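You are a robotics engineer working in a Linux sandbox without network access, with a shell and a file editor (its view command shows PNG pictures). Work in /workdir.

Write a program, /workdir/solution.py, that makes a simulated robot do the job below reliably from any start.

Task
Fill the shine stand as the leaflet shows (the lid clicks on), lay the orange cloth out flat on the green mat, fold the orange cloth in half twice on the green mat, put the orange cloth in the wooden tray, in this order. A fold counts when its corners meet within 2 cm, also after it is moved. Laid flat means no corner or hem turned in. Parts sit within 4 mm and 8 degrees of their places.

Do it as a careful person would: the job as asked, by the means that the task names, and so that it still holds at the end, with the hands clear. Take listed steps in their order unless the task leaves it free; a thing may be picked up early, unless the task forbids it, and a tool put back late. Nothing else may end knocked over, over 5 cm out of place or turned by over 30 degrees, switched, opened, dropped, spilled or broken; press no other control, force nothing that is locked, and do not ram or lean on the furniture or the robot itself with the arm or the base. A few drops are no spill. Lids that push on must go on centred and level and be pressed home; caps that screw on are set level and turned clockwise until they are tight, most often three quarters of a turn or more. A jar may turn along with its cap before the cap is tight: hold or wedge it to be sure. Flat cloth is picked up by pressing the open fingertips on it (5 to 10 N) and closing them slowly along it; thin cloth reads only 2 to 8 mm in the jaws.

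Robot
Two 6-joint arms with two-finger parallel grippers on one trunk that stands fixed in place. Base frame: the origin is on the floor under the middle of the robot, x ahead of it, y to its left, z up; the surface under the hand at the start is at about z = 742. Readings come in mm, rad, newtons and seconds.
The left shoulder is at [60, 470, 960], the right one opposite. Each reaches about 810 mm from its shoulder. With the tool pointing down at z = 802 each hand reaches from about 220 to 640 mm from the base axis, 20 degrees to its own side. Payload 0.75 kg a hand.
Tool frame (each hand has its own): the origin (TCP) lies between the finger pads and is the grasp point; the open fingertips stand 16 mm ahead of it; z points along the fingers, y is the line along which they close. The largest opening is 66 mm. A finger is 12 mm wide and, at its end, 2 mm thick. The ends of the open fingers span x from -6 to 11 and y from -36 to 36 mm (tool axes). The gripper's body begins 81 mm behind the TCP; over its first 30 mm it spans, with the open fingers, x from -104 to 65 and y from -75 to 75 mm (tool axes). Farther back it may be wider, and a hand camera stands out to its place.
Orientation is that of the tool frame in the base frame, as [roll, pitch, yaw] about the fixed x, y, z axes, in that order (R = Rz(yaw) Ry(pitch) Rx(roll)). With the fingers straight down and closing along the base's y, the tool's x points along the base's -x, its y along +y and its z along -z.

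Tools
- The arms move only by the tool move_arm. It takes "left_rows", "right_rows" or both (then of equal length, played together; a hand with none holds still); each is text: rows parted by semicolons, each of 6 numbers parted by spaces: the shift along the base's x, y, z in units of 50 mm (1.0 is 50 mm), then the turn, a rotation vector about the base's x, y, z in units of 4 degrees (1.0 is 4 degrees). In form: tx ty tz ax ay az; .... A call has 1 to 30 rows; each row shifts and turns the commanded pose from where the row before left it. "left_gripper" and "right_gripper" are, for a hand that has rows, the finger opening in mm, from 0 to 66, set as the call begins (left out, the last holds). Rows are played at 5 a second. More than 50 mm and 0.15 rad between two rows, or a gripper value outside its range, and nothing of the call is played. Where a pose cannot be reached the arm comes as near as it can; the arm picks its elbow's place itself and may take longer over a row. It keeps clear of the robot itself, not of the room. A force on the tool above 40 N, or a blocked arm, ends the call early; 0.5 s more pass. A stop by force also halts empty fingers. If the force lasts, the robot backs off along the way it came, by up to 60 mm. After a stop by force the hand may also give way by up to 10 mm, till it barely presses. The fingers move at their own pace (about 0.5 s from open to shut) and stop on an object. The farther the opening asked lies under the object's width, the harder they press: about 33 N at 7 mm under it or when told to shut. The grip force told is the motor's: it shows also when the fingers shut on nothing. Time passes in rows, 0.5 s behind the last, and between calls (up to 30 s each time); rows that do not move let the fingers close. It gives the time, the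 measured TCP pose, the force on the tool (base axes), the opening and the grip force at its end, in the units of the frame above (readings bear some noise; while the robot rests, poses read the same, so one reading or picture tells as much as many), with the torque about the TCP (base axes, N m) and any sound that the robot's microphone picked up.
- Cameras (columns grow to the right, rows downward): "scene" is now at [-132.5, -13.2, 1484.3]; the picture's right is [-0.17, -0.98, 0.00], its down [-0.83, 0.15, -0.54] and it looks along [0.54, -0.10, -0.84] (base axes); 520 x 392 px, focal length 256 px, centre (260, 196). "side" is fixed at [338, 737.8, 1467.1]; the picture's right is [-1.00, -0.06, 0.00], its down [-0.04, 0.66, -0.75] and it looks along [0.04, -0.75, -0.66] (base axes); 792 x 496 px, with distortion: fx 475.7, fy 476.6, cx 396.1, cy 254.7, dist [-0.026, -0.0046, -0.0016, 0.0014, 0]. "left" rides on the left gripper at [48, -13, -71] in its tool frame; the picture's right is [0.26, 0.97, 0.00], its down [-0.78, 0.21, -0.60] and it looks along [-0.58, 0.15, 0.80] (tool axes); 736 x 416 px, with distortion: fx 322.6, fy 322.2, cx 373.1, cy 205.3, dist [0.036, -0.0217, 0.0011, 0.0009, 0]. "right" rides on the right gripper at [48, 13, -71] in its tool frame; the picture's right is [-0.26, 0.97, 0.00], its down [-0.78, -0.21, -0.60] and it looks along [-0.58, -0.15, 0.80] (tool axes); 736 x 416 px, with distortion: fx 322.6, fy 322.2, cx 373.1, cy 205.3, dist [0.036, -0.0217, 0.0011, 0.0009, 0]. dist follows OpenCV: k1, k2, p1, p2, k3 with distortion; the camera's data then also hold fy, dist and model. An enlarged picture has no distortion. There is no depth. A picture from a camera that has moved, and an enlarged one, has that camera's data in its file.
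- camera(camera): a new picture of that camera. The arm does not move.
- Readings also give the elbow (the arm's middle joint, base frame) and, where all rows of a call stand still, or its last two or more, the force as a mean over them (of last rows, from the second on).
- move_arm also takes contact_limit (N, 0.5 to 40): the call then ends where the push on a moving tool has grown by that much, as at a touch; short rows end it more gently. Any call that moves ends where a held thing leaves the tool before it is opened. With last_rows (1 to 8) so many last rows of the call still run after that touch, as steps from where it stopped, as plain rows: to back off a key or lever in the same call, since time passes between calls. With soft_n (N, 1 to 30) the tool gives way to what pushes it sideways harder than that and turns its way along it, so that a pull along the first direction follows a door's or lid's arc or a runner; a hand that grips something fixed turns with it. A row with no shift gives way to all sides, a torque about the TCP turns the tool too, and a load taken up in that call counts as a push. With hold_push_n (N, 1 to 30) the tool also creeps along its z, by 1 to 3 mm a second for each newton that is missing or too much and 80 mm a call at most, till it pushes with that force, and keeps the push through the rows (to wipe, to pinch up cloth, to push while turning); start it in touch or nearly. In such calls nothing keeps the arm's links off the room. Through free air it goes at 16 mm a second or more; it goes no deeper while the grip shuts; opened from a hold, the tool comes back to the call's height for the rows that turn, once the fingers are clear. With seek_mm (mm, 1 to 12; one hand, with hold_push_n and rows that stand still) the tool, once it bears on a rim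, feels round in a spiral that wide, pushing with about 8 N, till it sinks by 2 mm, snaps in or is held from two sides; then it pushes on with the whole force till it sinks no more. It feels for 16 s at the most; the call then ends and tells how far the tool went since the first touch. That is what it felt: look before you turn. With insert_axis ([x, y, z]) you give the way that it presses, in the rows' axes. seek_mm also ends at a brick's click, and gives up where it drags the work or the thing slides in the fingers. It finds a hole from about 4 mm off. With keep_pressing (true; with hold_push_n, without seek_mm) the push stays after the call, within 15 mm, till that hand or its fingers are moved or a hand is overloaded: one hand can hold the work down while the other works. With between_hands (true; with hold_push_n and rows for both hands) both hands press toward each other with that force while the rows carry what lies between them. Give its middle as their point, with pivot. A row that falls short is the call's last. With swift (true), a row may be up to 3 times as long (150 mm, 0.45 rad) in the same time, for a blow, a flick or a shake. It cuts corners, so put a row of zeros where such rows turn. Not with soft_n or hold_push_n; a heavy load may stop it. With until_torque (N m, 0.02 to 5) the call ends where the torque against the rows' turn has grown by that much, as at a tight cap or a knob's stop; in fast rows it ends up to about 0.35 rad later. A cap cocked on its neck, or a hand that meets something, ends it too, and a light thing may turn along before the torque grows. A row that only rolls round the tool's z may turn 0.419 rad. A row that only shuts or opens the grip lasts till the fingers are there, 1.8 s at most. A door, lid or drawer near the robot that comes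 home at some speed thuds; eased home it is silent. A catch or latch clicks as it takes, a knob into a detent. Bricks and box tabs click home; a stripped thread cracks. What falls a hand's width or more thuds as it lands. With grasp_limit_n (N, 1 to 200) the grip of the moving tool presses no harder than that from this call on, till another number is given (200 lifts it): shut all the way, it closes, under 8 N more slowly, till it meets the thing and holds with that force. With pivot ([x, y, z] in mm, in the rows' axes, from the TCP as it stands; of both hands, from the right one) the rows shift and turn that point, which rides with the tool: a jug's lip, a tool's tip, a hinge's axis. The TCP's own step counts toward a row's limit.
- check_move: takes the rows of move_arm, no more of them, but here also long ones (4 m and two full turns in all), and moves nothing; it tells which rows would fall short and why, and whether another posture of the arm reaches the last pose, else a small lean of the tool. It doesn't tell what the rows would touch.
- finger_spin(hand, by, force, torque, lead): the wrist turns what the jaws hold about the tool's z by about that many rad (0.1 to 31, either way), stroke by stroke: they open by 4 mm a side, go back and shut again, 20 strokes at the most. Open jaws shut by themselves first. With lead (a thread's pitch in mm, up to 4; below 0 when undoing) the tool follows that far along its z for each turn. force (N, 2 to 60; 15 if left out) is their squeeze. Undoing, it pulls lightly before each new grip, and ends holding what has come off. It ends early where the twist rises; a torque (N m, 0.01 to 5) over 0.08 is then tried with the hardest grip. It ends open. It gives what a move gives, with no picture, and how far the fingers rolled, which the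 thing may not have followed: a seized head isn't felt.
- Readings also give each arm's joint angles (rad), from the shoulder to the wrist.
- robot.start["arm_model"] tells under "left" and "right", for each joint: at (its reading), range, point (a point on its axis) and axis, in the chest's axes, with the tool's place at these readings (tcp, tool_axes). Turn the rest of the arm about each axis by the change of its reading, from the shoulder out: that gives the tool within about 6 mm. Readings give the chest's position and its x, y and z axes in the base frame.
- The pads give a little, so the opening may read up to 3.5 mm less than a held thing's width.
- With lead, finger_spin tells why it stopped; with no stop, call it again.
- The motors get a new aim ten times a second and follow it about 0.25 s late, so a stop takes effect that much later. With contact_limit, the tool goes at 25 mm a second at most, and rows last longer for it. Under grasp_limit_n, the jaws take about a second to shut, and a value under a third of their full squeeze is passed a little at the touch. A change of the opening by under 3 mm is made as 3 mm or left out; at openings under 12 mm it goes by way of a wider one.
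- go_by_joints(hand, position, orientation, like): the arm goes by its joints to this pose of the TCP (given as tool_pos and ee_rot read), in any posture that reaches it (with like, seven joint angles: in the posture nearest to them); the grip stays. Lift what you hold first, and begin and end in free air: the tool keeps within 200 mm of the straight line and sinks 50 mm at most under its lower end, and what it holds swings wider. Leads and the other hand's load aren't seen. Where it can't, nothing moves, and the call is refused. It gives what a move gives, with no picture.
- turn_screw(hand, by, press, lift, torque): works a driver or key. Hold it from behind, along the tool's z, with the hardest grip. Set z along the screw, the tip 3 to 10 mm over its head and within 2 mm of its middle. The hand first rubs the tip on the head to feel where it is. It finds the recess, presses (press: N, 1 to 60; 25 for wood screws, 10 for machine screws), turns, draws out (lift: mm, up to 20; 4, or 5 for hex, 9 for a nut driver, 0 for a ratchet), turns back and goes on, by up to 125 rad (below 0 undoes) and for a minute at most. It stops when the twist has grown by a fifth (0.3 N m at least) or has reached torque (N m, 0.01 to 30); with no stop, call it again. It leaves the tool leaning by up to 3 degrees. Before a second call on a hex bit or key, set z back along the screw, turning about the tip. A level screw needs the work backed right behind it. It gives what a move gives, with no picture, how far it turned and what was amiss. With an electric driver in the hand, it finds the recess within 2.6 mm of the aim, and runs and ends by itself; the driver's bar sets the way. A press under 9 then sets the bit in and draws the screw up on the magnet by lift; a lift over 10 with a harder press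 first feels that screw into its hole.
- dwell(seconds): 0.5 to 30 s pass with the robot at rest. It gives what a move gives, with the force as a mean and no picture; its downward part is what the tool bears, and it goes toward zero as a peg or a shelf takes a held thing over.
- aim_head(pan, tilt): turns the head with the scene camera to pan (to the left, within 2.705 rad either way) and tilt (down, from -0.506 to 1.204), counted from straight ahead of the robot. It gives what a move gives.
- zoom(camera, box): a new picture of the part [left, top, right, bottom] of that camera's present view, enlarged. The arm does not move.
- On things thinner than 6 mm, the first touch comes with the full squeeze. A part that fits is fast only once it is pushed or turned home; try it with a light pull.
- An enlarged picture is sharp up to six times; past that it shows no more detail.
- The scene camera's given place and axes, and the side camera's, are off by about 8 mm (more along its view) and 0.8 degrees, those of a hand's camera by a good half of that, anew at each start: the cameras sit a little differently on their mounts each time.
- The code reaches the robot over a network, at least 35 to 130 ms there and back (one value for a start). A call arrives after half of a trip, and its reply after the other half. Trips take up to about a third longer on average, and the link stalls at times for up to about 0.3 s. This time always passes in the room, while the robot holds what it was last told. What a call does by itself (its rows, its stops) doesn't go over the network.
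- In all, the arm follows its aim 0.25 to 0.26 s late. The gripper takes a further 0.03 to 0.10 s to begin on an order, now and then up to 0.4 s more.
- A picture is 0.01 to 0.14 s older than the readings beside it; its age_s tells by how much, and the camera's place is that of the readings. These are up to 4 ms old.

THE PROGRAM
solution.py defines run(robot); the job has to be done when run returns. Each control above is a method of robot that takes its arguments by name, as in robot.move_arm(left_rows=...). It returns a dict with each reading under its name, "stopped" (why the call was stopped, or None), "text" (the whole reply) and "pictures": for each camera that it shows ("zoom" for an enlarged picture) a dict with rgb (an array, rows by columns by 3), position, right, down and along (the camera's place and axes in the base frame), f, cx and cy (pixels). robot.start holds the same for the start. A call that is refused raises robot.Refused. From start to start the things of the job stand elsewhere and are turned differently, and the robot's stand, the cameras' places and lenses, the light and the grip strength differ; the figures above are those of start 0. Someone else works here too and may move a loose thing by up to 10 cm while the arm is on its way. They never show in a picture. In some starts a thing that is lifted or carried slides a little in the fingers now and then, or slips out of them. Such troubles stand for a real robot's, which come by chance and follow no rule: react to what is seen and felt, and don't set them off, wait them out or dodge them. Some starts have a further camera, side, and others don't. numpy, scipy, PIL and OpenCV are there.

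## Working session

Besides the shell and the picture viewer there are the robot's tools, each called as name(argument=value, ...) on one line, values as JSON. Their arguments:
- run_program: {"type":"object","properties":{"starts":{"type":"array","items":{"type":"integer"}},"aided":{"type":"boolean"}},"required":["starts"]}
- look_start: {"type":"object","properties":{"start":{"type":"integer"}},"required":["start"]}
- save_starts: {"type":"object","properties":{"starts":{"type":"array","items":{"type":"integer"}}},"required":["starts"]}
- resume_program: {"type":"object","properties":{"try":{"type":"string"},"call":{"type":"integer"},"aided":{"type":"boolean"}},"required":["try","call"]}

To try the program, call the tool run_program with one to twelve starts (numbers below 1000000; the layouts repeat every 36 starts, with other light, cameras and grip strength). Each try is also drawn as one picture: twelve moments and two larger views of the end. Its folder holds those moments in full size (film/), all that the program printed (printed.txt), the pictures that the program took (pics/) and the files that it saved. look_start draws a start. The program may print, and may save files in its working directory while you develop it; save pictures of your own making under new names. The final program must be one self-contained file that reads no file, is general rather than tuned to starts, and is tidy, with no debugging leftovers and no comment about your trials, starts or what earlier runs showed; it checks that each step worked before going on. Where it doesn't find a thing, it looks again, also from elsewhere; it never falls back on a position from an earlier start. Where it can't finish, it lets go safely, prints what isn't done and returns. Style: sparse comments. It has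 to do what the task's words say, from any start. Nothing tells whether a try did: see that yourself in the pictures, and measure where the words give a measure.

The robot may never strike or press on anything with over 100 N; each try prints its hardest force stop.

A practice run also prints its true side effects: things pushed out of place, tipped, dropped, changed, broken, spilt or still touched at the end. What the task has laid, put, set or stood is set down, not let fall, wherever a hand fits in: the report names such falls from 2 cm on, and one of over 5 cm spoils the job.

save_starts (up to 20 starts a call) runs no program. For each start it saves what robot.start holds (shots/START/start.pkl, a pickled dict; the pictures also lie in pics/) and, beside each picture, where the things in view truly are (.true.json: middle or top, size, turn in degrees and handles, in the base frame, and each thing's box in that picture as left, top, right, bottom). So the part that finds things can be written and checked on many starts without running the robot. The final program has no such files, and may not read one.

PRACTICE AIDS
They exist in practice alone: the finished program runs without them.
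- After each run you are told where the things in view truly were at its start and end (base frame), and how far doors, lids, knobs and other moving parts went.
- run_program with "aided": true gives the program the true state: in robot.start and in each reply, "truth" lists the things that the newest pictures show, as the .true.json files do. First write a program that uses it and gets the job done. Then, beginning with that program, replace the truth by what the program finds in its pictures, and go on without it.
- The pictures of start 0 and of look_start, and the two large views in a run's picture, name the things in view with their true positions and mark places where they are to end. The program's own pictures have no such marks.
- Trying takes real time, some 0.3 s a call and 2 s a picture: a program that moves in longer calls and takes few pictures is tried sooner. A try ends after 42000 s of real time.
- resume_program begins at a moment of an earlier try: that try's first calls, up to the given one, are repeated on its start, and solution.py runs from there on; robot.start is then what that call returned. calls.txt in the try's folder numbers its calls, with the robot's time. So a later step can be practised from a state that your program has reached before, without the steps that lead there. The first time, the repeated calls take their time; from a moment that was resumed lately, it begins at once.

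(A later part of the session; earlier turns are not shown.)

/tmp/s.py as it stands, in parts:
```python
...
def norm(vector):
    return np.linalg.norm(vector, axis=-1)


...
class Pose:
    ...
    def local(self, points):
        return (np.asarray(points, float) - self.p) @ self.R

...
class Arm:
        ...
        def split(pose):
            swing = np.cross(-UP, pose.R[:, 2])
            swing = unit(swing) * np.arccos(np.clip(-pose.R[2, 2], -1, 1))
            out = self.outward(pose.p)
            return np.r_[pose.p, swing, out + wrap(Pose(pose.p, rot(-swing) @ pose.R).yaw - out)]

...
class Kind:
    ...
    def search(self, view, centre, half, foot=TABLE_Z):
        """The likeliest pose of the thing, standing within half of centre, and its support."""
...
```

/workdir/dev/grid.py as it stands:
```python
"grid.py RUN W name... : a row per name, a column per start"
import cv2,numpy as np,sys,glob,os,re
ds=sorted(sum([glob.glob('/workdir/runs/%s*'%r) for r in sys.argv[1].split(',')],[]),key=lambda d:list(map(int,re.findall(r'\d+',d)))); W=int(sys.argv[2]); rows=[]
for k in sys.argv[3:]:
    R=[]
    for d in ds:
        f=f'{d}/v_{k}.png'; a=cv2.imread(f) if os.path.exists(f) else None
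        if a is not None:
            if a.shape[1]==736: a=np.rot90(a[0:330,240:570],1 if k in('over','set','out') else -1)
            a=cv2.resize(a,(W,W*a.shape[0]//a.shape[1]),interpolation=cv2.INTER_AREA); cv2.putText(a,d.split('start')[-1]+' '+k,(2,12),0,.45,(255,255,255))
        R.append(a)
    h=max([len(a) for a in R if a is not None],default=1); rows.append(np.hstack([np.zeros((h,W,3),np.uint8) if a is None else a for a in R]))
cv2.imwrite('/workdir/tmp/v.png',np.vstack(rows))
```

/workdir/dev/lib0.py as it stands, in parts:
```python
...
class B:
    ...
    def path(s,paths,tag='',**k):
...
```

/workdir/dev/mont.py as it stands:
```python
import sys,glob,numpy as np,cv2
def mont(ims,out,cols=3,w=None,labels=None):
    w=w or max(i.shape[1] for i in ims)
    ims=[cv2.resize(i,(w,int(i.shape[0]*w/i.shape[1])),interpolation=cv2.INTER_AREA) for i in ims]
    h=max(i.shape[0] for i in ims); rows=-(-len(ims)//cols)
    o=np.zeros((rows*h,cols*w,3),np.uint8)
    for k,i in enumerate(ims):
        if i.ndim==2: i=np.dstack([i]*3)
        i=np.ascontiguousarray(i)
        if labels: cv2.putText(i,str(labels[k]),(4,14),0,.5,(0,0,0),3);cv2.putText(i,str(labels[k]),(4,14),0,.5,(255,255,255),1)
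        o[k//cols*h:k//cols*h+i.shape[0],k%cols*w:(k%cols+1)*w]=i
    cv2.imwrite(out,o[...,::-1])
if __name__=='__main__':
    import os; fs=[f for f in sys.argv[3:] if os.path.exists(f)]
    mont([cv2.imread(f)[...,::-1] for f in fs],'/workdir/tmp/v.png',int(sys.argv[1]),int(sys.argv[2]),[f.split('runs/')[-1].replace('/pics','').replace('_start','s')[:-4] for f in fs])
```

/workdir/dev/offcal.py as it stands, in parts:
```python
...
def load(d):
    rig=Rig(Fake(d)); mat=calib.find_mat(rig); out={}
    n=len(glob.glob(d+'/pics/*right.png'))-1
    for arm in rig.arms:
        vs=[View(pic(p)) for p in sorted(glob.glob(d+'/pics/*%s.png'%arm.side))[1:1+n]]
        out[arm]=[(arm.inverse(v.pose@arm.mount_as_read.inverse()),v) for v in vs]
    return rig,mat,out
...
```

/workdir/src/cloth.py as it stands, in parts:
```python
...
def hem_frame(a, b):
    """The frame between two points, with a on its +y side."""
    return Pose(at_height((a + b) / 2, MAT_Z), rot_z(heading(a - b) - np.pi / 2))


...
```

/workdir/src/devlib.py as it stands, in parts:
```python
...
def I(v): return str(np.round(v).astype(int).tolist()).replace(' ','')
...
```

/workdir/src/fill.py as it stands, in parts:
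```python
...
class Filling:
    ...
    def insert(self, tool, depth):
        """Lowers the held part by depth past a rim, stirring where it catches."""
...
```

```bash
cd /workdir && cat dev/ab.py; echo ------; cat dev/ab2.py; echo -----; python3 dev/ab2.py 084; python3 dev/ab2.py 080; python3 dev/ab2.py 081; grep -n "out of reach" runs/084_start187/log.txt | cut -c1-250; grep -n -A12 "TR low" runs/084_start187/log.txt | cut -c1-200
```

```text
"offsets NR-FR / NL-FL / mean(L)-mean(R) in the fold's frame, by stage"
import glob,re,sys,numpy as np
J=lambda v:','.join('%d'%round(x) for x in v)
A={}
for d in sorted(sum([glob.glob('/workdir/runs/%s_*'%r) for r in sys.argv[1:]],[]),key=lambda d:list(map(int,re.findall(r'\d+',d)))):
    S={}
    for l in open(d+'/log.txt'):
        w=l.split(); m=re.search(r'\[\[.*?\]\]',l); c=m and np.array(eval(m.group(0)))
        if c is None or len(c)!=4 or w[0] not in('NOTE','TR'): continue
        k=w[1]
        if k=='fold1': c=np.c_[-c[:,1],c[:,0],c[:,2]]
        elif k in('face','r0','r1','r2','tow','tray'): c=np.c_[c[:,1],-c[:,0],c[:,2]]
        elif k not in('turn','up','held','sw1','apex','top','low','set','out','fold2'): continue
        S[k]=np.r_[(c[2]-c[1])[:2],(c[3]-c[0])[:2],((c[0]+c[3]-c[1]-c[2])/2)[:2]]
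    for k in S: A.setdefault(k,[]).append(S[k])
for k,v in A.items():
    v=np.array(v); print('%6s'%k,len(v),*['%s %5.1f±%.1f'%a for a in zip(('Rx','Ry','Lx','Ly','dx','dy'),v.mean(0),v.std(0))],sep='  ')
------
"per start: Ry,Ly,dy by stage"
import glob,re,sys,numpy as np
M={**{k:'495,-100' for k in(0,2,3,4,6,9,10,11,17)},1:'445,-100',14:'445,-100',7:'445,-150',15:'495,-150',8:'495,-200',5:'545,-150',13:'545,-150',16:'545,-150',12:'545,-200'}
rows=[]
for d in sum([glob.glob('/workdir/runs/%s_*'%r) for r in sys.argv[1:]],[]):
    S={}; held=''
    for l in open(d+'/log.txt'):
        w=l.split(); m=re.search(r'\[\[.*?\]\]',l); c=m and np.array(eval(m.group(0)))
        if l.startswith('TR held'): held=w[2]
        if c is None or len(c)!=4 or w[0] not in('NOTE','TR'): continue
        k=w[1]
        if k=='fold1': c=np.c_[-c[:,1],c[:,0],c[:,2]]
        elif k in('face','r0','r1','r2','tow','tray'): c=np.c_[c[:,1],-c[:,0],c[:,2]]
        elif k not in('set','fold2','apex'): continue
        S[k]='%3d %3d %3d'%((c[2]-c[1])[1],(c[3]-c[0])[1],((c[0]+c[3]-c[1]-c[2])/2)[1])
    if 'tray' in S: rows.append('%s %-13s %-8s'%(M.get(int(d.split('start')[-1])%36),d.split('/')[-1],held)+' | '.join(S.get(k,'') for k in('fold1','apex','set','fold2','r2','tow','tray')))
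print(' '*32+'fold1         apex          set           fold2         r2            tow           tray'); print(*sorted(rows),sep='\n')
-----
                                fold1         apex          set           fold2         r2            tow           tray
445,-100 084_start181  [24,19]  -6   6  -5 |  -9   5   0 | -12   0  10 | -14   7  -2 | -14   7  -2 | -13  11  -4 | -12  12  -5
445,-100 084_start194  [17,25]   2   0  -4 |   2   3 -13 |  -4   1  14 |  -7   7   1 |  -8   7   1 |  -6  11   0 |  -6  11   0
445,-150 084_start187  [26,16]  -6   6   0 | -10   6  -3 |  |  | -16   7  -4 | -13   9  -7 | -14   9  -7
495,-100 084_start182  [31,23]  -3   6  -6 |  -5  12   9 |  -8   2  16 | -11   8   2 | -11   9   2 |  -7  12   1 |  -9  12   0
495,-100 084_start183  [33,16] -11   9 -10 | -10   4   5 |  -5  18  16 |  -5  20  10 |  -7  22  12 |  -6  19  14 |  -5  19  13
495,-150 084_start195  [32,22]  -9   4  -6 |  -7  10  12 | -10   3  14 | -11   3   0 | -12   1   1 | -11  11  -3 | -11  12  -3
495,-200 084_start188  [26,20]  -3   6 -10 |  -5   6   0 |  -9   3  15 |  -9  10   0 |  -9  10   0 |  -8  14  -2 |  -7  13  -2
545,-150 084_start185  [27,20] -12   8  -3 | -15   5   0 | -19   1   8 | -20   7  -8 | -20   7  -9 | -19   9 -12 | -19  10 -12
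545,-150 084_start193  [24,16]   1   7  -3 |   4   8  -3 |   1   5  19 |   0  10   6 |   1   8   7 |  -1  12   7 |  -1  12   7
545,-150 084_start196  [25,21]  -6  -1  -2 |  -9   2  -3 |  -9  -2   8 | -12   2  -4 | -13   3  -4 | -12   7  -7 | -12   7  -7
545,-200 084_start192  [22,13]   2   7 -14 |  -4   5  -7 |  -5   2  18 |  -8   6   4 |  -8   5   2 |  -7  10   0 |  -7  10  -2
545,-200 084_start228  [22,16]   9  -6 -18 |   5  -8 -21 |   2  -6  11 |   2  -2  -2 |   2  -4  -4 | -18  -1   1 | -16  -2   2
                                fold1         apex          set           fold2         r2            tow           tray
445,-100 080_start86   [20,17]  -2  -2  -9 |  -3   0 -10 |  -4  -2  13 |  -7   4   0 |  -6   3   0 |  -7   6   0 |  -7   8  -1
495,-100 080_start72   [25,25]  -2   0  -4 |  -3   3  10 |  -6   0  18 |  -8   4   4 |  -8   4   4 |  -7  11   1 |  -7  11   1
495,-100 080_start78   [24,19]  -3   1  -2 |  -4   5  -6 |  -9   4  14 | -10   6  -2 |  -9   5  -3 |  -8   9  -4 |  -8  10  -6
495,-100 080_start81   [25,19]  -3   3  -2 |  -5   4   0 | -10   2  15 | -10   8   1 | -10   8   1 |  -7  10   0 |  -8  12   0
495,-150 080_start87   [27,22]  -2   1   0 |  -3   7   7 |  -6  -2  15 |  -9   5   1 |  -8   5   1 |  -7  10   0 |  -7  11  -3
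495,-200 080_start80   [24,17]   0   6 -13 |  -4   6  -1 |  -6   3  18 |  -7  11   4 |  -5  11   4 |  -4  14   4 |  -4  14   3
545,-150 080_start77   [25,20]  -6   5   0 |  -7   4   3 | -11  -1  16 | -11   8  -1 | -10   8  -1 |  -9  12  -1 |  -8  11  -2
545,-150 080_start85   [23,17]  -6   5   0 |  -7   8  -7 |  -8   5  13 | -11   9  -1 | -11   7   0 | -10  11  -2 |  -9  12  -3
545,-150 080_start88   [26,19]  -2   8  -1 |  -4   6  -4 |  -8  -1  14 |  -9   4  -2 |  -9   5  -2 |  -8   8  -4 |  -7  10  -5
545,-200 080_start84   [32,18] -22  -1   0 | -21  -7   4 | -23  -4   1 | -25  -6  -6 | -25  -7  -6 | -25  -2 -11 | -24  -2 -11
                                fold1         apex          set           fold2         r2            tow           tray
495,-100 081_start75   [28,23]  -4   6   0 |  -4   9   8 |  -7   0  17 |  -8   9   3 |  -7  12   2 |  -7  17   0 |  -7  17   0
545,-200 081_start120  [25,17]  -7   8  -9 |  -8   1  -8 | -11   1  10 | -13   7  -7 | -12   6  -7 | -11  10  -7 | -10  11  -9
545,-200 081_start156  [26,25]  -5  -2   4 |  -7  -4  -2 | -10  -3  12 | -12  -2  -2 | -11  -3  -2 | -10   6 -10 | -11   6 -12
110:TEXT 282 left hand out of reach, approached as far as the arm can: row 10 (row 10: joint 6 at its end (1 is at the shoulder); short by 11.0 mm and 0.017 rad)
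112:TEXT 286 left hand out of reach, approached as far as the arm can: row 8 (row 8: joint 6 at its end (1 is at the shoulder); short by 8.0 mm and 0.017 rad)
108:TR low [[5,25,56],[-2,11,1],[-1,0,1],[1,31,48]]
109-TEXT close 279 gap 999 body 151 stand 19
110-TEXT 282 left hand out of reach, approached as far as the arm can: row 10 (row 10: joint 6 at its end (1 is at the shoulder); short by 11.0 mm and 0.017 rad)
111-SAY fold_again a move was cut short
112-TEXT 286 left hand out of reach, approached as far as the arm can: row 8 (row 8: joint 6 at its end (1 is at the shoulder); short by 8.0 mm and 0.017 rad)
113-tray 1.0 [ -30.2 -349.9   -2. ]
114-still 1116 2
115-NOTE face FL,FR,NR,NL [[63,155,13],[47,155,1],[64,158,1],[56,151,6]] seen 
116-RESULT face xy 17 3d 20
117-state face at call 304
118-tray 1.0 [ -30.1 -349.9   -2. ]
119-still 872 0
120-TR r0 [[81,141,12],[66,141,1],[82,144,1],[75,137,7]] tip [3,-1,13] lag [3,-2,1] F [-5,-5,6] [0.0, 26.1]
```

```bash
cd /workdir && cat dev/f1check.py; cat > dev/f1b.py <<'E'
"first fold in the frame of the laid hem: where each corner ends"
import glob,sys,pickle,re; sys.path.insert(0,'/workdir/src')
from cloth import *
M={**{k:'495,-100' for k in(0,2,3,4,6,9,10,11,17)},1:'445,-100',14:'445,-100',7:'445,-150',15:'495,-150',8:'495,-200',5:'545,-150',13:'545,-150',16:'545,-150',12:'545,-200'}
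for r in sys.argv[1:]:
  rows=[];A=[]
  for d in glob.glob('/workdir/runs/%s_*'%r):
    fs=sorted(glob.glob(d+'/k*.pkl'))
    for a,b in zip(fs,fs[1:]):
        if 'lay1' in a and ('fold1' in b or 'bad1' in b):
            v,mat,F,c=pickle.load(open(a,'rb')); c1=pickle.load(open(b,'rb'))[3]
            low=np.argsort(c[:,2])[:2]; high=[i for i in range(4) if i not in low]
            o=lambda ix,c:sorted(ix,key=lambda i:-c[i,1])
            low,high=o(low,c),o(high,c1)
            H=hem_frame(*c[low]); x=np.r_[H.local(c1[low]),H.local(c1[high])][:,:2]-np.tile(H.local(c[low])[:,:2],(2,1))
            rows.append('%s %-13s yaw %5.1f w %d at %s  low %s  top %s %s'%(M[int(d.split('start')[-1])%36],d.split('/')[-1],(H.yaw-F.yaw)*57.3,norm(c[low[0]]-c[low[1]]),I(F.local(H.p)[:2]),I(x[:2]),I(x[2:]),b[-9:-4])); A.append(x.ravel())
            break
  print(*sorted(rows),sep='\n'); print('median',np.median(A,0),'std',np.std(A,0))
E
python3 dev/f1b.py 080 081 084
```

```text
import sys,pickle,glob,re; sys.path.insert(0,'/workdir/src')
from cloth import *
for d in sorted(sum([glob.glob('/workdir/runs/%s_*'%r) for r in sys.argv[1:]],[])):
    a,b=sorted(glob.glob(d+'/k*lay1.pkl')),sorted(glob.glob(d+'/k*fold1.pkl'))
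    if not a or not b: continue
    v,mat,place,c=pickle.load(open(a[-1],'rb')); laid=ClothShape(v,cloth_mask(v,mat)); ends=[laid.corner_toward(place,(-1,s)).p for s in (1,-1)]
    v,mat,_,c1=pickle.load(open(b[-1],'rb')); s=ClothShape(v,cloth_mask(v,mat),MAT_Z+4)
    g=s.edge[[k.index for k in s.extremes()[:2]]]-ends
    print(d.split('/')[-1],'gaps',I(g[:,:2]),'sides',I(s.sides()),'true',I([(c1[3]-c1[0])[:2],(c1[2]-c1[1])[:2]]),'moved',I((c1-c)[:2,:2]))
445,-100 080_start86   yaw   0.8 w 291 at [-53,8]  low [[-3,1],[2,-2]]  top [[-5,-7],[0,-12]] fold1
495,-100 080_start72   yaw  -0.2 w 289 at [-58,16]  low [[-4,1],[2,-1]]  top [[-4,-4],[0,-10]] fold1
495,-100 080_start78   yaw  -1.0 w 289 at [-57,16]  low [[-7,1],[2,-2]]  top [[-6,-1],[-1,-10]] fold1
495,-100 080_start81   yaw  -1.4 w 290 at [-50,20]  low [[-8,0],[4,-2]]  top [[-5,-3],[1,-12]] fold1
495,-150 080_start87   yaw  -0.6 w 289 at [-60,20]  low [[-2,1],[3,-3]]  top [[-1,-4],[1,-9]] fold1
495,-200 080_start80   yaw   0.8 w 291 at [-56,14]  low [[-9,1],[3,-1]]  top [[-3,-3],[3,-9]] fold1
545,-150 080_start77   yaw  -1.2 w 290 at [-51,22]  low [[-7,0],[5,-2]]  top [[-2,-1],[-1,-9]] fold1
545,-150 080_start85   yaw  -0.6 w 291 at [-60,19]  low [[-3,2],[5,-2]]  top [[2,-1],[-1,-7]] fold1
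545,-150 080_start88   yaw  -0.6 w 292 at [-57,20]  low [[-5,0],[4,-2]]  top [[3,-3],[2,-8]] fold1
545,-200 080_start84   yaw  -0.8 w 290 at [-56,24]  low [[-8,1],[6,-2]]  top [[-9,-1],[-16,-6]] fold1
median [-6.   0.9  3.5 -1.9 -3.5 -3.  -0.1 -9. ] std [2.4 0.6 1.4 0.5 3.5 1.8 5.1 1.8]
445,-100 081_start109  yaw  -0.4 w 291 at [-57,16]  low [[-9,0],[5,-3]]  top [[-2,-4],[4,-9]] fold1
445,-150 081_start115  yaw  -0.2 w 289 at [-52,22]  low [[-4,1],[3,-2]]  top [[3,-3],[-9,-7]] fold1
495,-100 081_start74   yaw  -1.0 w 292 at [-61,16]  low [[-5,0],[3,-1]]  top [[1,-6],[5,-9]] fold1
495,-100 081_start75   yaw  -1.6 w 290 at [-52,22]  low [[-8,1],[5,-2]]  top [[-2,-3],[1,-9]] fold1
495,-100 081_start76   yaw  -0.2 w 289 at [-61,14]  low [[-4,1],[4,-2]]  top [[-2,-4],[6,-10]] fold1
495,-100 081_start82   yaw  -0.2 w 289 at [-56,17]  low [[-5,1],[3,-2]]  top [[1,-2],[0,-11]] fold1
495,-100 081_start83   yaw  -0.8 w 290 at [-58,17]  low [[-9,1],[2,-2]]  top [[-3,-3],[-1,-8]] fold1
495,-100 081_start89   yaw  -0.2 w 292 at [-55,15]  low [[-2,1],[3,-2]]  top [[4,-2],[1,-9]] fold1
495,-200 081_start116  yaw  -0.8 w 290 at [-57,23]  low [[-7,1],[2,-1]]  top [[-2,-3],[-1,-8]] fold1
545,-150 081_start121  yaw   0.2 w 295 at [-60,16]  low [[-5,1],[4,-1]]  top [[-1,-5],[1,-6]] fold1
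545,-200 081_start120  yaw  -0.8 w 291 at [-55,18]  low [[-12,0],[9,-2]]  top [[-4,-3],[2,-9]] fold1
545,-200 081_start156  yaw  -2.5 w 293 at [-57,22]  low [[-4,1],[6,-2]]  top [[-6,-6],[1,-10]] fold1
median [-5.   0.9  3.5 -1.9 -1.9 -3.1  1.1 -9. ] std [2.7 0.5 1.9 0.5 2.7 1.3 3.7 1.3]
445,-100 084_start181  yaw   0.8 w 292 at [-55,14]  low [[-3,0],[4,-3]]  top [[3,-2],[-2,-6]] fold1
445,-100 084_start194  yaw  -0.6 w 290 at [-57,17]  low [[-4,0],[2,-2]]  top [[-4,-5],[4,-9]] fold1
445,-150 084_start187  yaw  -1.0 w 291 at [-54,22]  low [[-6,1],[5,-2]]  top [[0,-1],[-1,-5]] fold1
495,-100 084_start182  yaw   0.2 w 290 at [-64,16]  low [[-6,1],[4,-2]]  top [[0,-3],[1,-7]] fold1
495,-100 084_start183  yaw  -1.4 w 290 at [-61,19]  low [[-7,1],[7,-3]]  top [[-5,-6],[12,-12]]  bad1
495,-150 084_start195  yaw  -0.6 w 292 at [-59,17]  low [[-11,0],[5,-2]]  top [[-7,-2],[-4,-4]] fold1
495,-200 084_start188  yaw   0.4 w 290 at [-55,15]  low [[-9,1],[4,-1]]  top [[-3,-4],[1,-9]] fold1
545,-150 084_start185  yaw  -0.2 w 291 at [-60,21]  low [[-8,1],[6,-1]]  top [[0,-1],[-6,-4]] fold1
545,-150 084_start193  yaw   0.0 w 290 at [-56,12]  low [[-4,1],[2,-2]]  top [[3,-7],[3,-3]] fold1
545,-150 084_start196  yaw  -1.0 w 293 at [-58,21]  low [[-5,1],[5,-2]]  top [[-6,-4],[-1,-6]] fold1
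545,-200 084_start192  yaw  -1.0 w 295 at [-59,20]  low [[-14,-1],[8,-4]]  top [[-7,-8],[10,-6]] fold1
545,-200 084_start228  yaw   0.0 w 292 at [-58,18]  low [[-4,0],[7,-2]]  top [[-10,-6],[16,-7]] fold1
median [-6.   0.9  5.  -2.  -3.5 -4.   1.  -6. ] std [3.1 0.7 1.8 0.8 4.  2.3 6.5 2.4]
```

```bash
cd /workdir && sed -n 278,288p runs/084_start187/calls.txt | cut -c1-260
```

```text
278 403.5 s camera
279 403.7 s zoom
280 405.1 s move_arm
281 406.4 s move_arm
282 408.9 s move_arm
283 409.7 s go_by_joints
284 410.5 s move_arm
285 411.8 s move_arm
286 414.0 s move_arm
287 414.8 s go_by_joints
288 417.4 s move_arm
```

```bash
cd /workdir && python3 dev/ab.py 080 081; python3 dev/ab.py 084; cat > dev/ab3.py <<'E'
"per start: all layer offsets after the first fold and in the tray"
import glob,re,sys,numpy as np
M={**{k:'495,-100' for k in(0,2,3,4,6,9,10,11,17)},1:'445,-100',14:'445,-100',7:'445,-150',15:'495,-150',8:'495,-200',5:'545,-150',13:'545,-150',16:'545,-150',12:'545,-200'}
def load(runs):
  for d in sum([sorted(glob.glob('/workdir/runs/%s_*'%r)) for r in runs],[]):
    S={}; redo=''
    for l in open(d+'/log.txt'):
        w=l.split(); m=re.search(r'\[\[.*?\]\]',l); c=m and np.array(eval(m.group(0)))
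        if l.startswith('NOTE turn_over'): redo+='T'
        if c is None or len(c)!=4 or w[0] not in('NOTE','TR'): continue
        k=w[1]
        if k=='fold1': c=np.c_[-c[:,1],c[:,0],c[:,2]]
        elif k in('face','r0','r1','r2','tow','tray'): c=np.c_[c[:,1],-c[:,0],c[:,2]]
        S[k]=c
    if 'tray' in S: yield d,redo,S
off=lambda c:np.r_[(c[2]-c[1])[:2],(c[3]-c[0])[:2],((c[0]+c[3]-c[1]-c[2])/2)[:2]]
sp=lambda c:np.linalg.norm(c[:,None]-c,axis=-1).max()
if __name__=='__main__':
  print(' '*24+' F1 Rx  Ry  Lx  Ly | tray Rx  Ry  Lx  Ly  dx  dy | z | end')
  for d,redo,S in load(sys.argv[1:]):
    print('%s %-13s %2s'%(M.get(int(d.split('start')[-1])%36),d.split('/')[-1],redo),'%3d '*4%tuple(off(S['fold1'])[:4]),'|    ','%3d '*6%tuple(off(S['tray'])),'|','%2d '*4%tuple(S['tray'][:,2]),'| %.0f'%sp(S['tray']))
E
python3 dev/ab3.py 076 077 078 079 080 081 084
```

```text
 fold1  22  Rx   7.1±1.6  Ry  -4.0±4.9  Lx   4.0±1.6  Ly   4.0±3.1  dx -294.8±1.1  dy  -2.8±4.3
  turn  22  Rx   7.0±1.5  Ry  -4.6±4.4  Lx   4.2±1.6  Ly   3.6±3.4  dx -293.9±1.3  dy  13.5±7.8
    up  22  Rx   7.2±1.5  Ry  -4.5±4.6  Lx   3.3±1.7  Ly   5.4±3.4  dx -296.2±0.8  dy   3.8±4.6
  held  22  Rx   5.6±1.7  Ry  -6.7±4.7  Lx   2.5±1.5  Ly   7.1±3.3  dx -285.4±2.9  dy  30.1±4.8
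   sw1  22  Rx   6.0±1.6  Ry  -5.5±4.7  Lx   4.9±1.8  Ly   6.1±3.4  dx -278.0±1.7  dy  22.0±6.3
  apex  22  Rx   6.3±1.6  Ry  -5.3±4.4  Lx   5.5±3.0  Ly   4.3±3.9  dx -233.9±2.4  dy  -1.8±6.3
   low  22  Rx   5.0±2.1  Ry  -6.2±4.2  Lx  -5.2±2.8  Ly   0.4±3.2  dx   8.8±3.2  dy  22.9±3.4
   set  22  Rx   4.4±2.0  Ry  -8.3±4.4  Lx  -6.7±2.7  Ly   1.1±2.6  dx   1.9±2.5  dy  14.7±3.7
   out  22  Rx   3.8±1.9  Ry -10.0±4.0  Lx  -6.1±3.2  Ly   5.9±3.7  dx   1.3±2.2  dy   0.1±3.8
 fold2  13  Rx   3.9±1.9  Ry -10.8±4.5  Lx  -5.8±3.6  Ly   5.2±4.5  dx   1.2±1.8  dy  -0.7±3.4
  face  13  Rx   5.3±1.5  Ry -10.1±4.8  Lx  -6.9±3.4  Ly   5.0±4.9  dx   2.0±1.6  dy  -0.7±3.5
    r0  13  Rx   5.4±1.1  Ry -10.1±4.7  Lx  -6.8±3.1  Ly   4.8±5.0  dx   1.8±1.8  dy  -0.5±3.3
    r1  13  Rx   5.4±1.1  Ry -10.1±4.7  Lx  -6.8±3.1  Ly   4.8±5.0  dx   1.8±1.8  dy  -0.5±3.3
    r2  13  Rx   5.4±1.1  Ry -10.1±4.7  Lx  -6.8±3.3  Ly   4.9±5.0  dx   1.7±1.7  dy  -0.6±3.3
   tow  13  Rx  -1.0±0.9  Ry  -9.2±4.9  Lx  -3.2±1.8  Ly   9.4±4.4  dx   0.2±1.5  dy  -2.8±4.3
  tray  13  Rx  -1.9±0.9  Ry  -9.0±4.6  Lx  -2.6±2.2  Ly  10.1±4.3  dx   0.0±2.6  dy  -3.9±4.6
 fold1  12  Rx   3.2±3.2  Ry  -3.5±5.9  Lx   3.0±4.9  Ly   4.3±4.2  dx -294.2±1.7  dy  -7.0±5.2
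  turn  12  Rx   3.1±3.3  Ry  -4.8±5.5  Lx   2.9±4.4  Ly   4.4±3.6  dx -292.9±2.4  dy  13.2±9.0
    up  12  Rx   2.6±2.9  Ry  -5.4±5.4  Lx   1.2±4.0  Ly   5.6±4.4  dx -296.1±1.3  dy   4.3±4.2
  held  12  Rx   1.8±3.3  Ry  -6.4±6.7  Lx   0.3±2.5  Ly   7.8±4.9  dx -286.2±2.8  dy  30.4±5.5
   sw1  12  Rx   2.1±3.0  Ry  -5.6±6.0  Lx   2.8±2.4  Ly   6.5±4.8  dx -277.7±3.9  dy  23.7±5.3
  apex  12  Rx   2.4±3.6  Ry  -5.2±5.9  Lx   2.8±6.9  Ly   4.8±4.7  dx -233.8±2.2  dy  -2.0±8.9
   low  12  Rx   1.1±3.3  Ry  -6.1±5.9  Lx  -3.7±4.8  Ly   2.6±5.7  dx   8.7±4.4  dy  21.8±5.1
   set  11  Rx   0.5±3.2  Ry  -7.1±5.6  Lx  -4.5±7.2  Ly   2.5±5.6  dx   1.0±3.7  dy  13.8±3.7
   out  11  Rx   0.3±3.3  Ry  -8.6±5.9  Lx  -2.7±6.9  Ly   7.1±5.3  dx   0.1±3.6  dy   0.6±4.9
 fold2  11  Rx   0.3±3.3  Ry  -8.6±5.9  Lx  -2.7±6.9  Ly   7.1±5.3  dx   0.1±3.6  dy   0.6±4.9
  face  12  Rx   1.8±3.1  Ry  -9.5±6.3  Lx  -4.3±6.0  Ly   6.8±5.9  dx   0.2±3.4  dy   0.2±5.3
    r0  12  Rx   1.8±2.8  Ry  -9.5±6.1  Lx  -4.3±5.9  Ly   6.8±5.9  dx   0.1±3.4  dy   0.1±5.4
    r1  12  Rx   1.8±2.8  Ry  -9.5±6.1  Lx  -4.3±5.9  Ly   6.8±5.9  dx   0.0±3.4  dy   0.1±5.4
    r2  12  Rx   1.8±2.8  Ry  -9.6±6.1  Lx  -4.2±5.9  Ly   6.8±5.9  dx   0.2±3.5  dy   0.2±5.6
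   tow  12  Rx  -1.2±1.1  Ry -10.1±5.0  Lx  -1.2±3.3  Ly  10.3±4.5  dx  -0.8±4.0  dy  -0.9±6.7
  tray  12  Rx  -2.4±1.3  Ry  -9.9±4.9  Lx  -1.4±3.5  Ly  10.4±4.6  dx  -0.2±4.9  dy  -1.5±6.6
                         F1 Rx  Ry  Lx  Ly | tray Rx  Ry  Lx  Ly  dx  dy | z | end
445,-100 076_start1        12   2  11  -3  |      -5   2 -15   1 -10   2  |  7  5  4  9  | 21
495,-100 076_start11       11  -5   7  -2  |     -12   8  -3 -14   0  -2  |  5  4  5  9  | 15
545,-200 076_start12       11  -2  10   6  |     -14   5 -10  -9   8  -5  |  5  4  4  8  | 20
545,-150 076_start13       10  -5   8   2  |     -11   7  -9  -2   8  -8  |  5  4  4  8  | 21
495,-150 076_start15       13  -2   9  -6  |       0   2  -4  -9 -12   7  |  6  6  4  9  | 16
545,-150 076_start16       13   2  12   2  |       3   0 -16  -3  -4   0  |  8  6  4  9  | 16
495,-100 076_start2        15   4  13  -2  |       4   1 -18   1  -9   3  |  7  6  4  9  | 21
495,-100 076_start3        13  -3  10  -3  |       1   7 -21  -3  -9   1  |  7  6  4  9  | 21
545,-150 076_start5         9  -7   9  -3  |       9   3 -20   3  -9   1  |  7  6  4  9  | 25
445,-150 076_start7        15   3   9  -2  |       2   1 -14  -5  -1  -5  |  6  6  4  9  | 15
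495,-200 076_start8        12  -4  10  -5  |     -13   8 -16   7   8  -9  |  5  4  4  7  | 29
445,-100 077_start1         5  -6   2   4  |      -3 -11   2  11   5  -3  | 10  4  4  9  | 16
545,-200 077_start12        0  -9  -2  10  |      -3 -13  12  16   1  -4  |  8  4  4  9  | 20
495,-150 077_start15        1  -6   4   5  |      -4 -13   0  13   4  -9  | 11  4  4  9  | 23
495,-100 077_start2         6  -4   6  -1  |      -3 -12  -3   7   2  -3  | 11  4  4  8  | 15
495,-100 077_start3         1  -8  -1   6  |      -4 -11   0  12   8  -1  | 10  4  4  7  | 16
545,-150 077_start5         8  -4   4  -2  |      -1 -10   4  11  12  -4  | 11  4  4  8  | 19
445,-150 077_start7         0  -5   1   6  |      -4 -12  -1  11   2  -2  |  8  4  4  8  | 15
495,-200 077_start8         3  -9   0   6  |      -5 -13  -2   8   4  -1  | 11  4  4  8  | 14
495,-100 078_start0        13   4  10  -2  |      -1  -3  -1  11 -11   1  | 13  4  5 10  | 15
495,-100 078_start11       13   1   8   5  |       1  -5  -3  11  -7   1  | 13  4  4 10  | 14
545,-200 078_start12       12   0   8   1  |       2  -6  -2   8   3   5  | 12  4  5  9  | 13
545,-150 078_start13        8  -4   5   2  |       0  -7  -3  11   3  -2  | 11  4  5  9  | 14
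445,-100 078_start14       13   0   9  -3  |       0  -7  -3   7   0   4  | 13  4  4 10  | 13
545,-150 078_start16    T  -4  -7  -4  -2  |      -1  -1   6  18   2   1  | 13  5  4 12  | 19
495,-100 078_start3        11  -1  10  -2  |      -1  -5  -3   7  -6   0  | 11  4  5  9  | 10
495,-100 078_start4        10   2   9  -1  |       0  -4   2  11 -10   2  | 12  4  5 10  | 14
545,-150 078_start5         8  -3   4   0  |      -1 -10   3  10   0  -6  | 12  4  4 11  | 18
495,-100 078_start6        11   4  11  -6  |      -1  -5  -2   9  -8   4  | 14  4  4 11  | 16
495,-200 078_start8         8  -1   5   9  |      -2  -6   4  12  10   4  | 11  4  4  8  | 19
495,-100 078_start9        10  -2   8   0  |       0  -4   1  14 -12   0  | 13  4  4 10  | 18
495,-100 079_start0         9  -3   6  -1  |      -2  -6   0  12   1   6  | 12  4  4  9  | 16
445,-100 079_start1         7  -2   5   6  |      -1  -8   0  12   0   0  | 12  4  4 10  | 13
495,-100 079_start10        8  -4   4   3  |      -3  -8  -4  11   2   0  | 11  4  4  9  | 13
545,-200 079_start12        5  -5   5   5  |      -2 -13  -2   8   2  -5  | 11  4  4  9  | 18
545,-150 079_start16        7  -3   5   4  |      -2  -9  -3   8   0  -2  | 11  4  4  9  | 13
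495,-100 079_start17        9  -1   8   0  |       0  -6  -5   9   0   0  | 10  4  5  8  | 10
495,-100 079_start2         7   0   8   3  |       0  -6  -2  11   4   2  | 13  4  4 10  | 13
545,-150 079_start5         8  -4   3   5  |      -3  -7   0  10   6   1  | 10  4  4  9  | 14
445,-150 079_start7         8   4   9   6  |      -1  -3  -4  10   1   9  | 11  4  5  9  | 16
495,-200 079_start8         7  -3   8  -1  |       0  -6  -3   8   3  -1  | 10  4  5  8  | 11
495,-100 080_start72        9  -2   5   0  |      -3  -7  -2  11   0   1  | 15  4  4 11  | 14
545,-150 080_start77        7  -6   1   5  |      -2  -8  -4  11   2  -2  | 11  4  4  9  | 14
495,-100 080_start78        8  -3   2   1  |      -2  -8   0  10  -2  -6  | 10  4  5  8  | 16
495,-200 080_start80        8   0   4   6  |      -2  -4  -4  14   3   3  | 12  4  4  9  | 15
495,-100 080_start81       10  -3   3   3  |      -3  -8  -2  12   0   0  | 12  4  4  9  | 13
545,-200 080_start84        4 -22   2  -1  |      -2 -24  -2  -2  -1 -11  | 10  4  4  9  | 25
545,-150 080_start85        5  -6   3   5  |      -2  -9   0  12   1  -3  | 12  4  4  9  | 16
445,-100 080_start86       10  -2   8  -2  |       0  -7  -4   8  -2  -1  | 11  4  5  9  | 11
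495,-150 080_start87        6  -2   5   1  |      -1  -7  -5  11   4  -3  | 13  4  4  9  | 16
545,-150 080_start88        6  -2   3   8  |      -1  -7  -2  10   1  -5  | 11  4  4  9  | 16
545,-200 081_start120       7  -7   3   8  |      -3 -10  -1  11   1  -9  |  7  4  4  7  | 20
545,-200 081_start156       8  -5   7  -2  |      -1 -11  -8   6  -6 -12  | 11  4  4  9  | 22
495,-100 081_start75        7  -4   4   6  |      -3  -7   0  17   0   0  | 13  4  4 10  | 17
445,-100 084_start181       3  -6   2   6  |      -3 -12   2  12  -2  -5  | 10  4  4  9  | 19
495,-100 084_start182       5  -3   4   6  |      -2  -9  -2  12   3   0  | 12  4  4  9  | 13
495,-100 084_start183   T  -5 -11 -12   9  |      -2  -5   4  19   7  13  | 11  5  4 11  | 28
545,-150 084_start185       3 -12   2   8  |      -5 -19   0  10  -9 -12  | 10  4  4  7  | 30
445,-150 084_start187       3  -6   2   6  |      -2 -14  -2   9  -9  -7  | 14  4  4  9  | 23
495,-200 084_start188       8  -3   5   6  |      -2  -7  -1  13   1  -2  |  8  4  4  8  | 13
545,-200 084_start192       2   2   7   7  |      -2  -7  -2  10   0  -2  | 10  4  4  8  | 13
545,-150 084_start193       1   1   8   7  |      -2  -1  -5  12   4   7  | 12  4  5  9  | 15
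445,-100 084_start194       7   2   5   0  |      -2  -6  -2  11   3   0  | 11  4  4  9  | 12
495,-150 084_start195       2  -9   2   4  |      -5 -11   2  12   3  -3  |  9  4  4  7  | 16
545,-150 084_start196       4  -6   5  -1  |      -1 -12  -1   7   0  -7  | 12  4  4  9  | 19
545,-200 084_start228       5   9   6  -6  |      -1 -16 -10  -2  -3   2  | 19  4  7 18  | 18
```

```bash
cd /workdir && cat > dev/ab4.py <<'E'
"spread after the second fold, after the slide, and in the tray"
import sys; sys.path.insert(0,'/workdir/dev')
from ab3 import *
for r in sys.argv[1:]:
    R=[(d.split('start')[-1]+redo,S) for d,redo,S in load([r])]
    print(r,*['%s:%s/%.0f/%.0f'%(n,'%.0f'%sp(S['fold2']) if 'fold2' in S else '-',sp(S['face']),sp(S['tray'])) for n,S in R])
    for k in('fold1','fold2','face','tray'):
        v=np.array([np.r_[off(S[k]),S[k][:,2]] for n,S in R if k in S and 'T' not in n]); print('   %5s'%k,*['%s %5.1f±%.1f'%a for a in zip('Rx Ry Lx Ly dx dy zFL zFR zNR zNL'.split(),v.mean(0),v.std(0))])
E
python3 dev/ab4.py 078 079 080 084; python3 dev/grid.py 2>&1 | tail -3; python3 dev/mont.py 4 400 runs/084_start{228,185,183,187}/v_{fold1,fold2,tray}.png 2>&1 | tail -1
```

```text
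078 0:20/19/15 11:16/16/14 12:19/17/13 13:15/13/14 14:18/17/13 16T:21/21/19 3:18/18/10 4:17/16/14 5:16/15/18 6:19/20/16 8:16/13/19 9:15/16/18
   fold1 Rx  10.6±1.9 Ry   0.0±2.5 Lx   7.9±2.2 Ly   0.3±3.9 dx -294.3±0.9 dy  -1.7±3.6 zFL   1.0±0.0 zFR   1.0±0.0 zNR   1.5±0.5 zNL   2.2±0.9
   fold2 Rx   8.4±2.7 Ry  -5.9±2.5 Lx  -7.5±2.9 Ly   2.8±3.1 dx   1.9±1.5 dy   4.5±3.9 zFL  13.3±2.7 zFR   1.0±0.0 zNR   1.0±0.0 zNL  10.1±1.4
    face Rx   8.3±2.2 Ry  -5.8±2.4 Lx  -7.5±2.2 Ly   3.1±2.6 dx   2.8±1.6 dy   5.3±3.7 zFL  11.5±2.9 zFR   1.0±0.0 zNR   1.0±0.0 zNL   9.1±1.3
    tray Rx  -0.3±1.1 Ry  -5.6±1.8 Lx  -0.6±2.5 Ly  10.1±2.1 dx  -3.5±6.9 dy   1.2±3.1 zFL  12.3±1.0 zFR   4.0±0.0 zNR   4.5±0.5 zNL   9.7±0.9
079 0:15/15/16 1:15/14/13 10:16/15/13 12:17/16/18 16:14/12/13 17:16/15/10 2:16/16/13 5:14/14/14 7:21/20/16 8:17/16/11
   fold1 Rx   7.5±1.1 Ry  -2.1±2.5 Lx   6.1±1.9 Ly   3.0±2.6 dx -294.7±1.0 dy  -2.4±4.5 zFL   1.0±0.0 zFR   1.0±0.0 zNR   1.4±0.7 zNL   2.8±0.4
   fold2 Rx   5.0±2.2 Ry  -7.6±3.6 Lx  -5.7±2.2 Ly   5.6±1.7 dx   1.9±3.4 dy   1.4±3.5 zFL  12.5±1.9 zFR   1.0±0.0 zNR   1.0±0.0 zNL   9.0±1.0
    face Rx   5.8±1.5 Ry  -7.8±3.1 Lx  -6.5±2.5 Ly   5.6±1.4 dx   2.6±3.2 dy   2.2±4.1 zFL  10.4±1.8 zFR   1.0±0.0 zNR   1.1±0.3 zNL   7.4±0.7
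    tray Rx  -1.4±1.1 Ry  -7.2±2.5 Lx  -2.3±1.7 Ly   9.9±1.5 dx   2.1±2.0 dy   1.1±4.0 zFL  11.1±0.9 zFR   4.0±0.0 zNR   4.3±0.5 zNL   9.0±0.6
080 72:16/16/14 77:15/14/14 78:14/15/16 80:15/15/15 81:15/14/13 84:26/26/25 85:15/14/16 86:17/15/11 87:20/19/16 88:20/17/16
   fold1 Rx   7.3±2.0 Ry  -4.8±6.0 Lx   3.6±1.9 Ly   2.6±3.1 dx -294.8±0.9 dy  -3.1±4.2 zFL   1.0±0.0 zFR   1.0±0.0 zNR   0.9±0.7 zNL   2.9±0.7
   fold2 Rx   3.9±2.0 Ry -10.7±5.0 Lx  -5.8±2.7 Ly   5.3±4.4 dx   1.4±1.9 dy  -0.3±3.0 zFL  12.7±3.0 zFR   1.0±0.0 zNR   1.0±0.0 zNL  10.1±2.6
    face Rx   5.4±1.6 Ry -10.0±5.3 Lx  -6.9±2.3 Ly   4.9±4.3 dx   2.4±1.7 dy  -0.2±3.3 zFL  10.7±2.3 zFR   1.0±0.0 zNR   1.0±0.0 zNL   8.6±2.0
    tray Rx  -1.8±0.9 Ry  -8.9±5.2 Lx  -2.5±1.6 Ly   9.7±4.2 dx   0.6±2.0 dy  -2.9±3.8 zFL  11.7±1.4 zFR   4.0±0.0 zNR   4.2±0.4 zNL   9.1±0.7
084 181:16/16/19 182:16/15/13 183T:30/30/28 185:26/25/30 187:-/20/23 188:15/14/13 192:14/13/13 193:16/15/15 194:16/14/12 195:15/14/16 196:16/16/19 228:18/17/18
   fold1 Rx   3.9±2.1 Ry  -2.8±5.7 Lx   4.4±2.1 Ly   3.9±4.2 dx -293.9±1.4 dy  -6.7±5.3 zFL   1.0±0.0 zFR   1.2±0.6 zNR   1.6±0.6 zNL   3.0±1.0
   fold2 Rx   0.9±2.7 Ry  -9.0±6.1 Lx  -4.7±3.1 Ly   5.8±3.6 dx  -0.5±3.1 dy  -0.4±4.0 zFL  12.1±2.2 zFR   1.1±0.3 zNR   1.3±0.6 zNL   9.7±2.4
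    face Rx   2.5±2.2 Ry  -9.8±6.5 Lx  -6.0±2.5 Ly   5.5±4.3 dx  -0.2±3.3 dy  -0.9±4.3 zFL  10.2±2.5 zFR   1.1±0.3 zNR   1.2±0.4 zNL   7.6±2.4
    tray Rx  -2.5±1.3 Ry -10.4±4.8 Lx  -1.9±3.2 Ly   9.6±4.0 dx  -0.8±4.6 dy  -2.8±5.1 zFL  11.5±2.8 zFR   4.0±0.0 zNR   4.4±0.9 zNL   9.3±2.9
    ds=sorted(sum([glob.glob('/workdir/runs/%s*'%r) for r in sys.argv[1].split(',')],[]),key=lambda d:list(map(int,re.findall(r'\d+',d)))); W=int(sys.argv[2]); rows=[]
                                                             ~~~~~~~~^^^
IndexError: list index out of range
```

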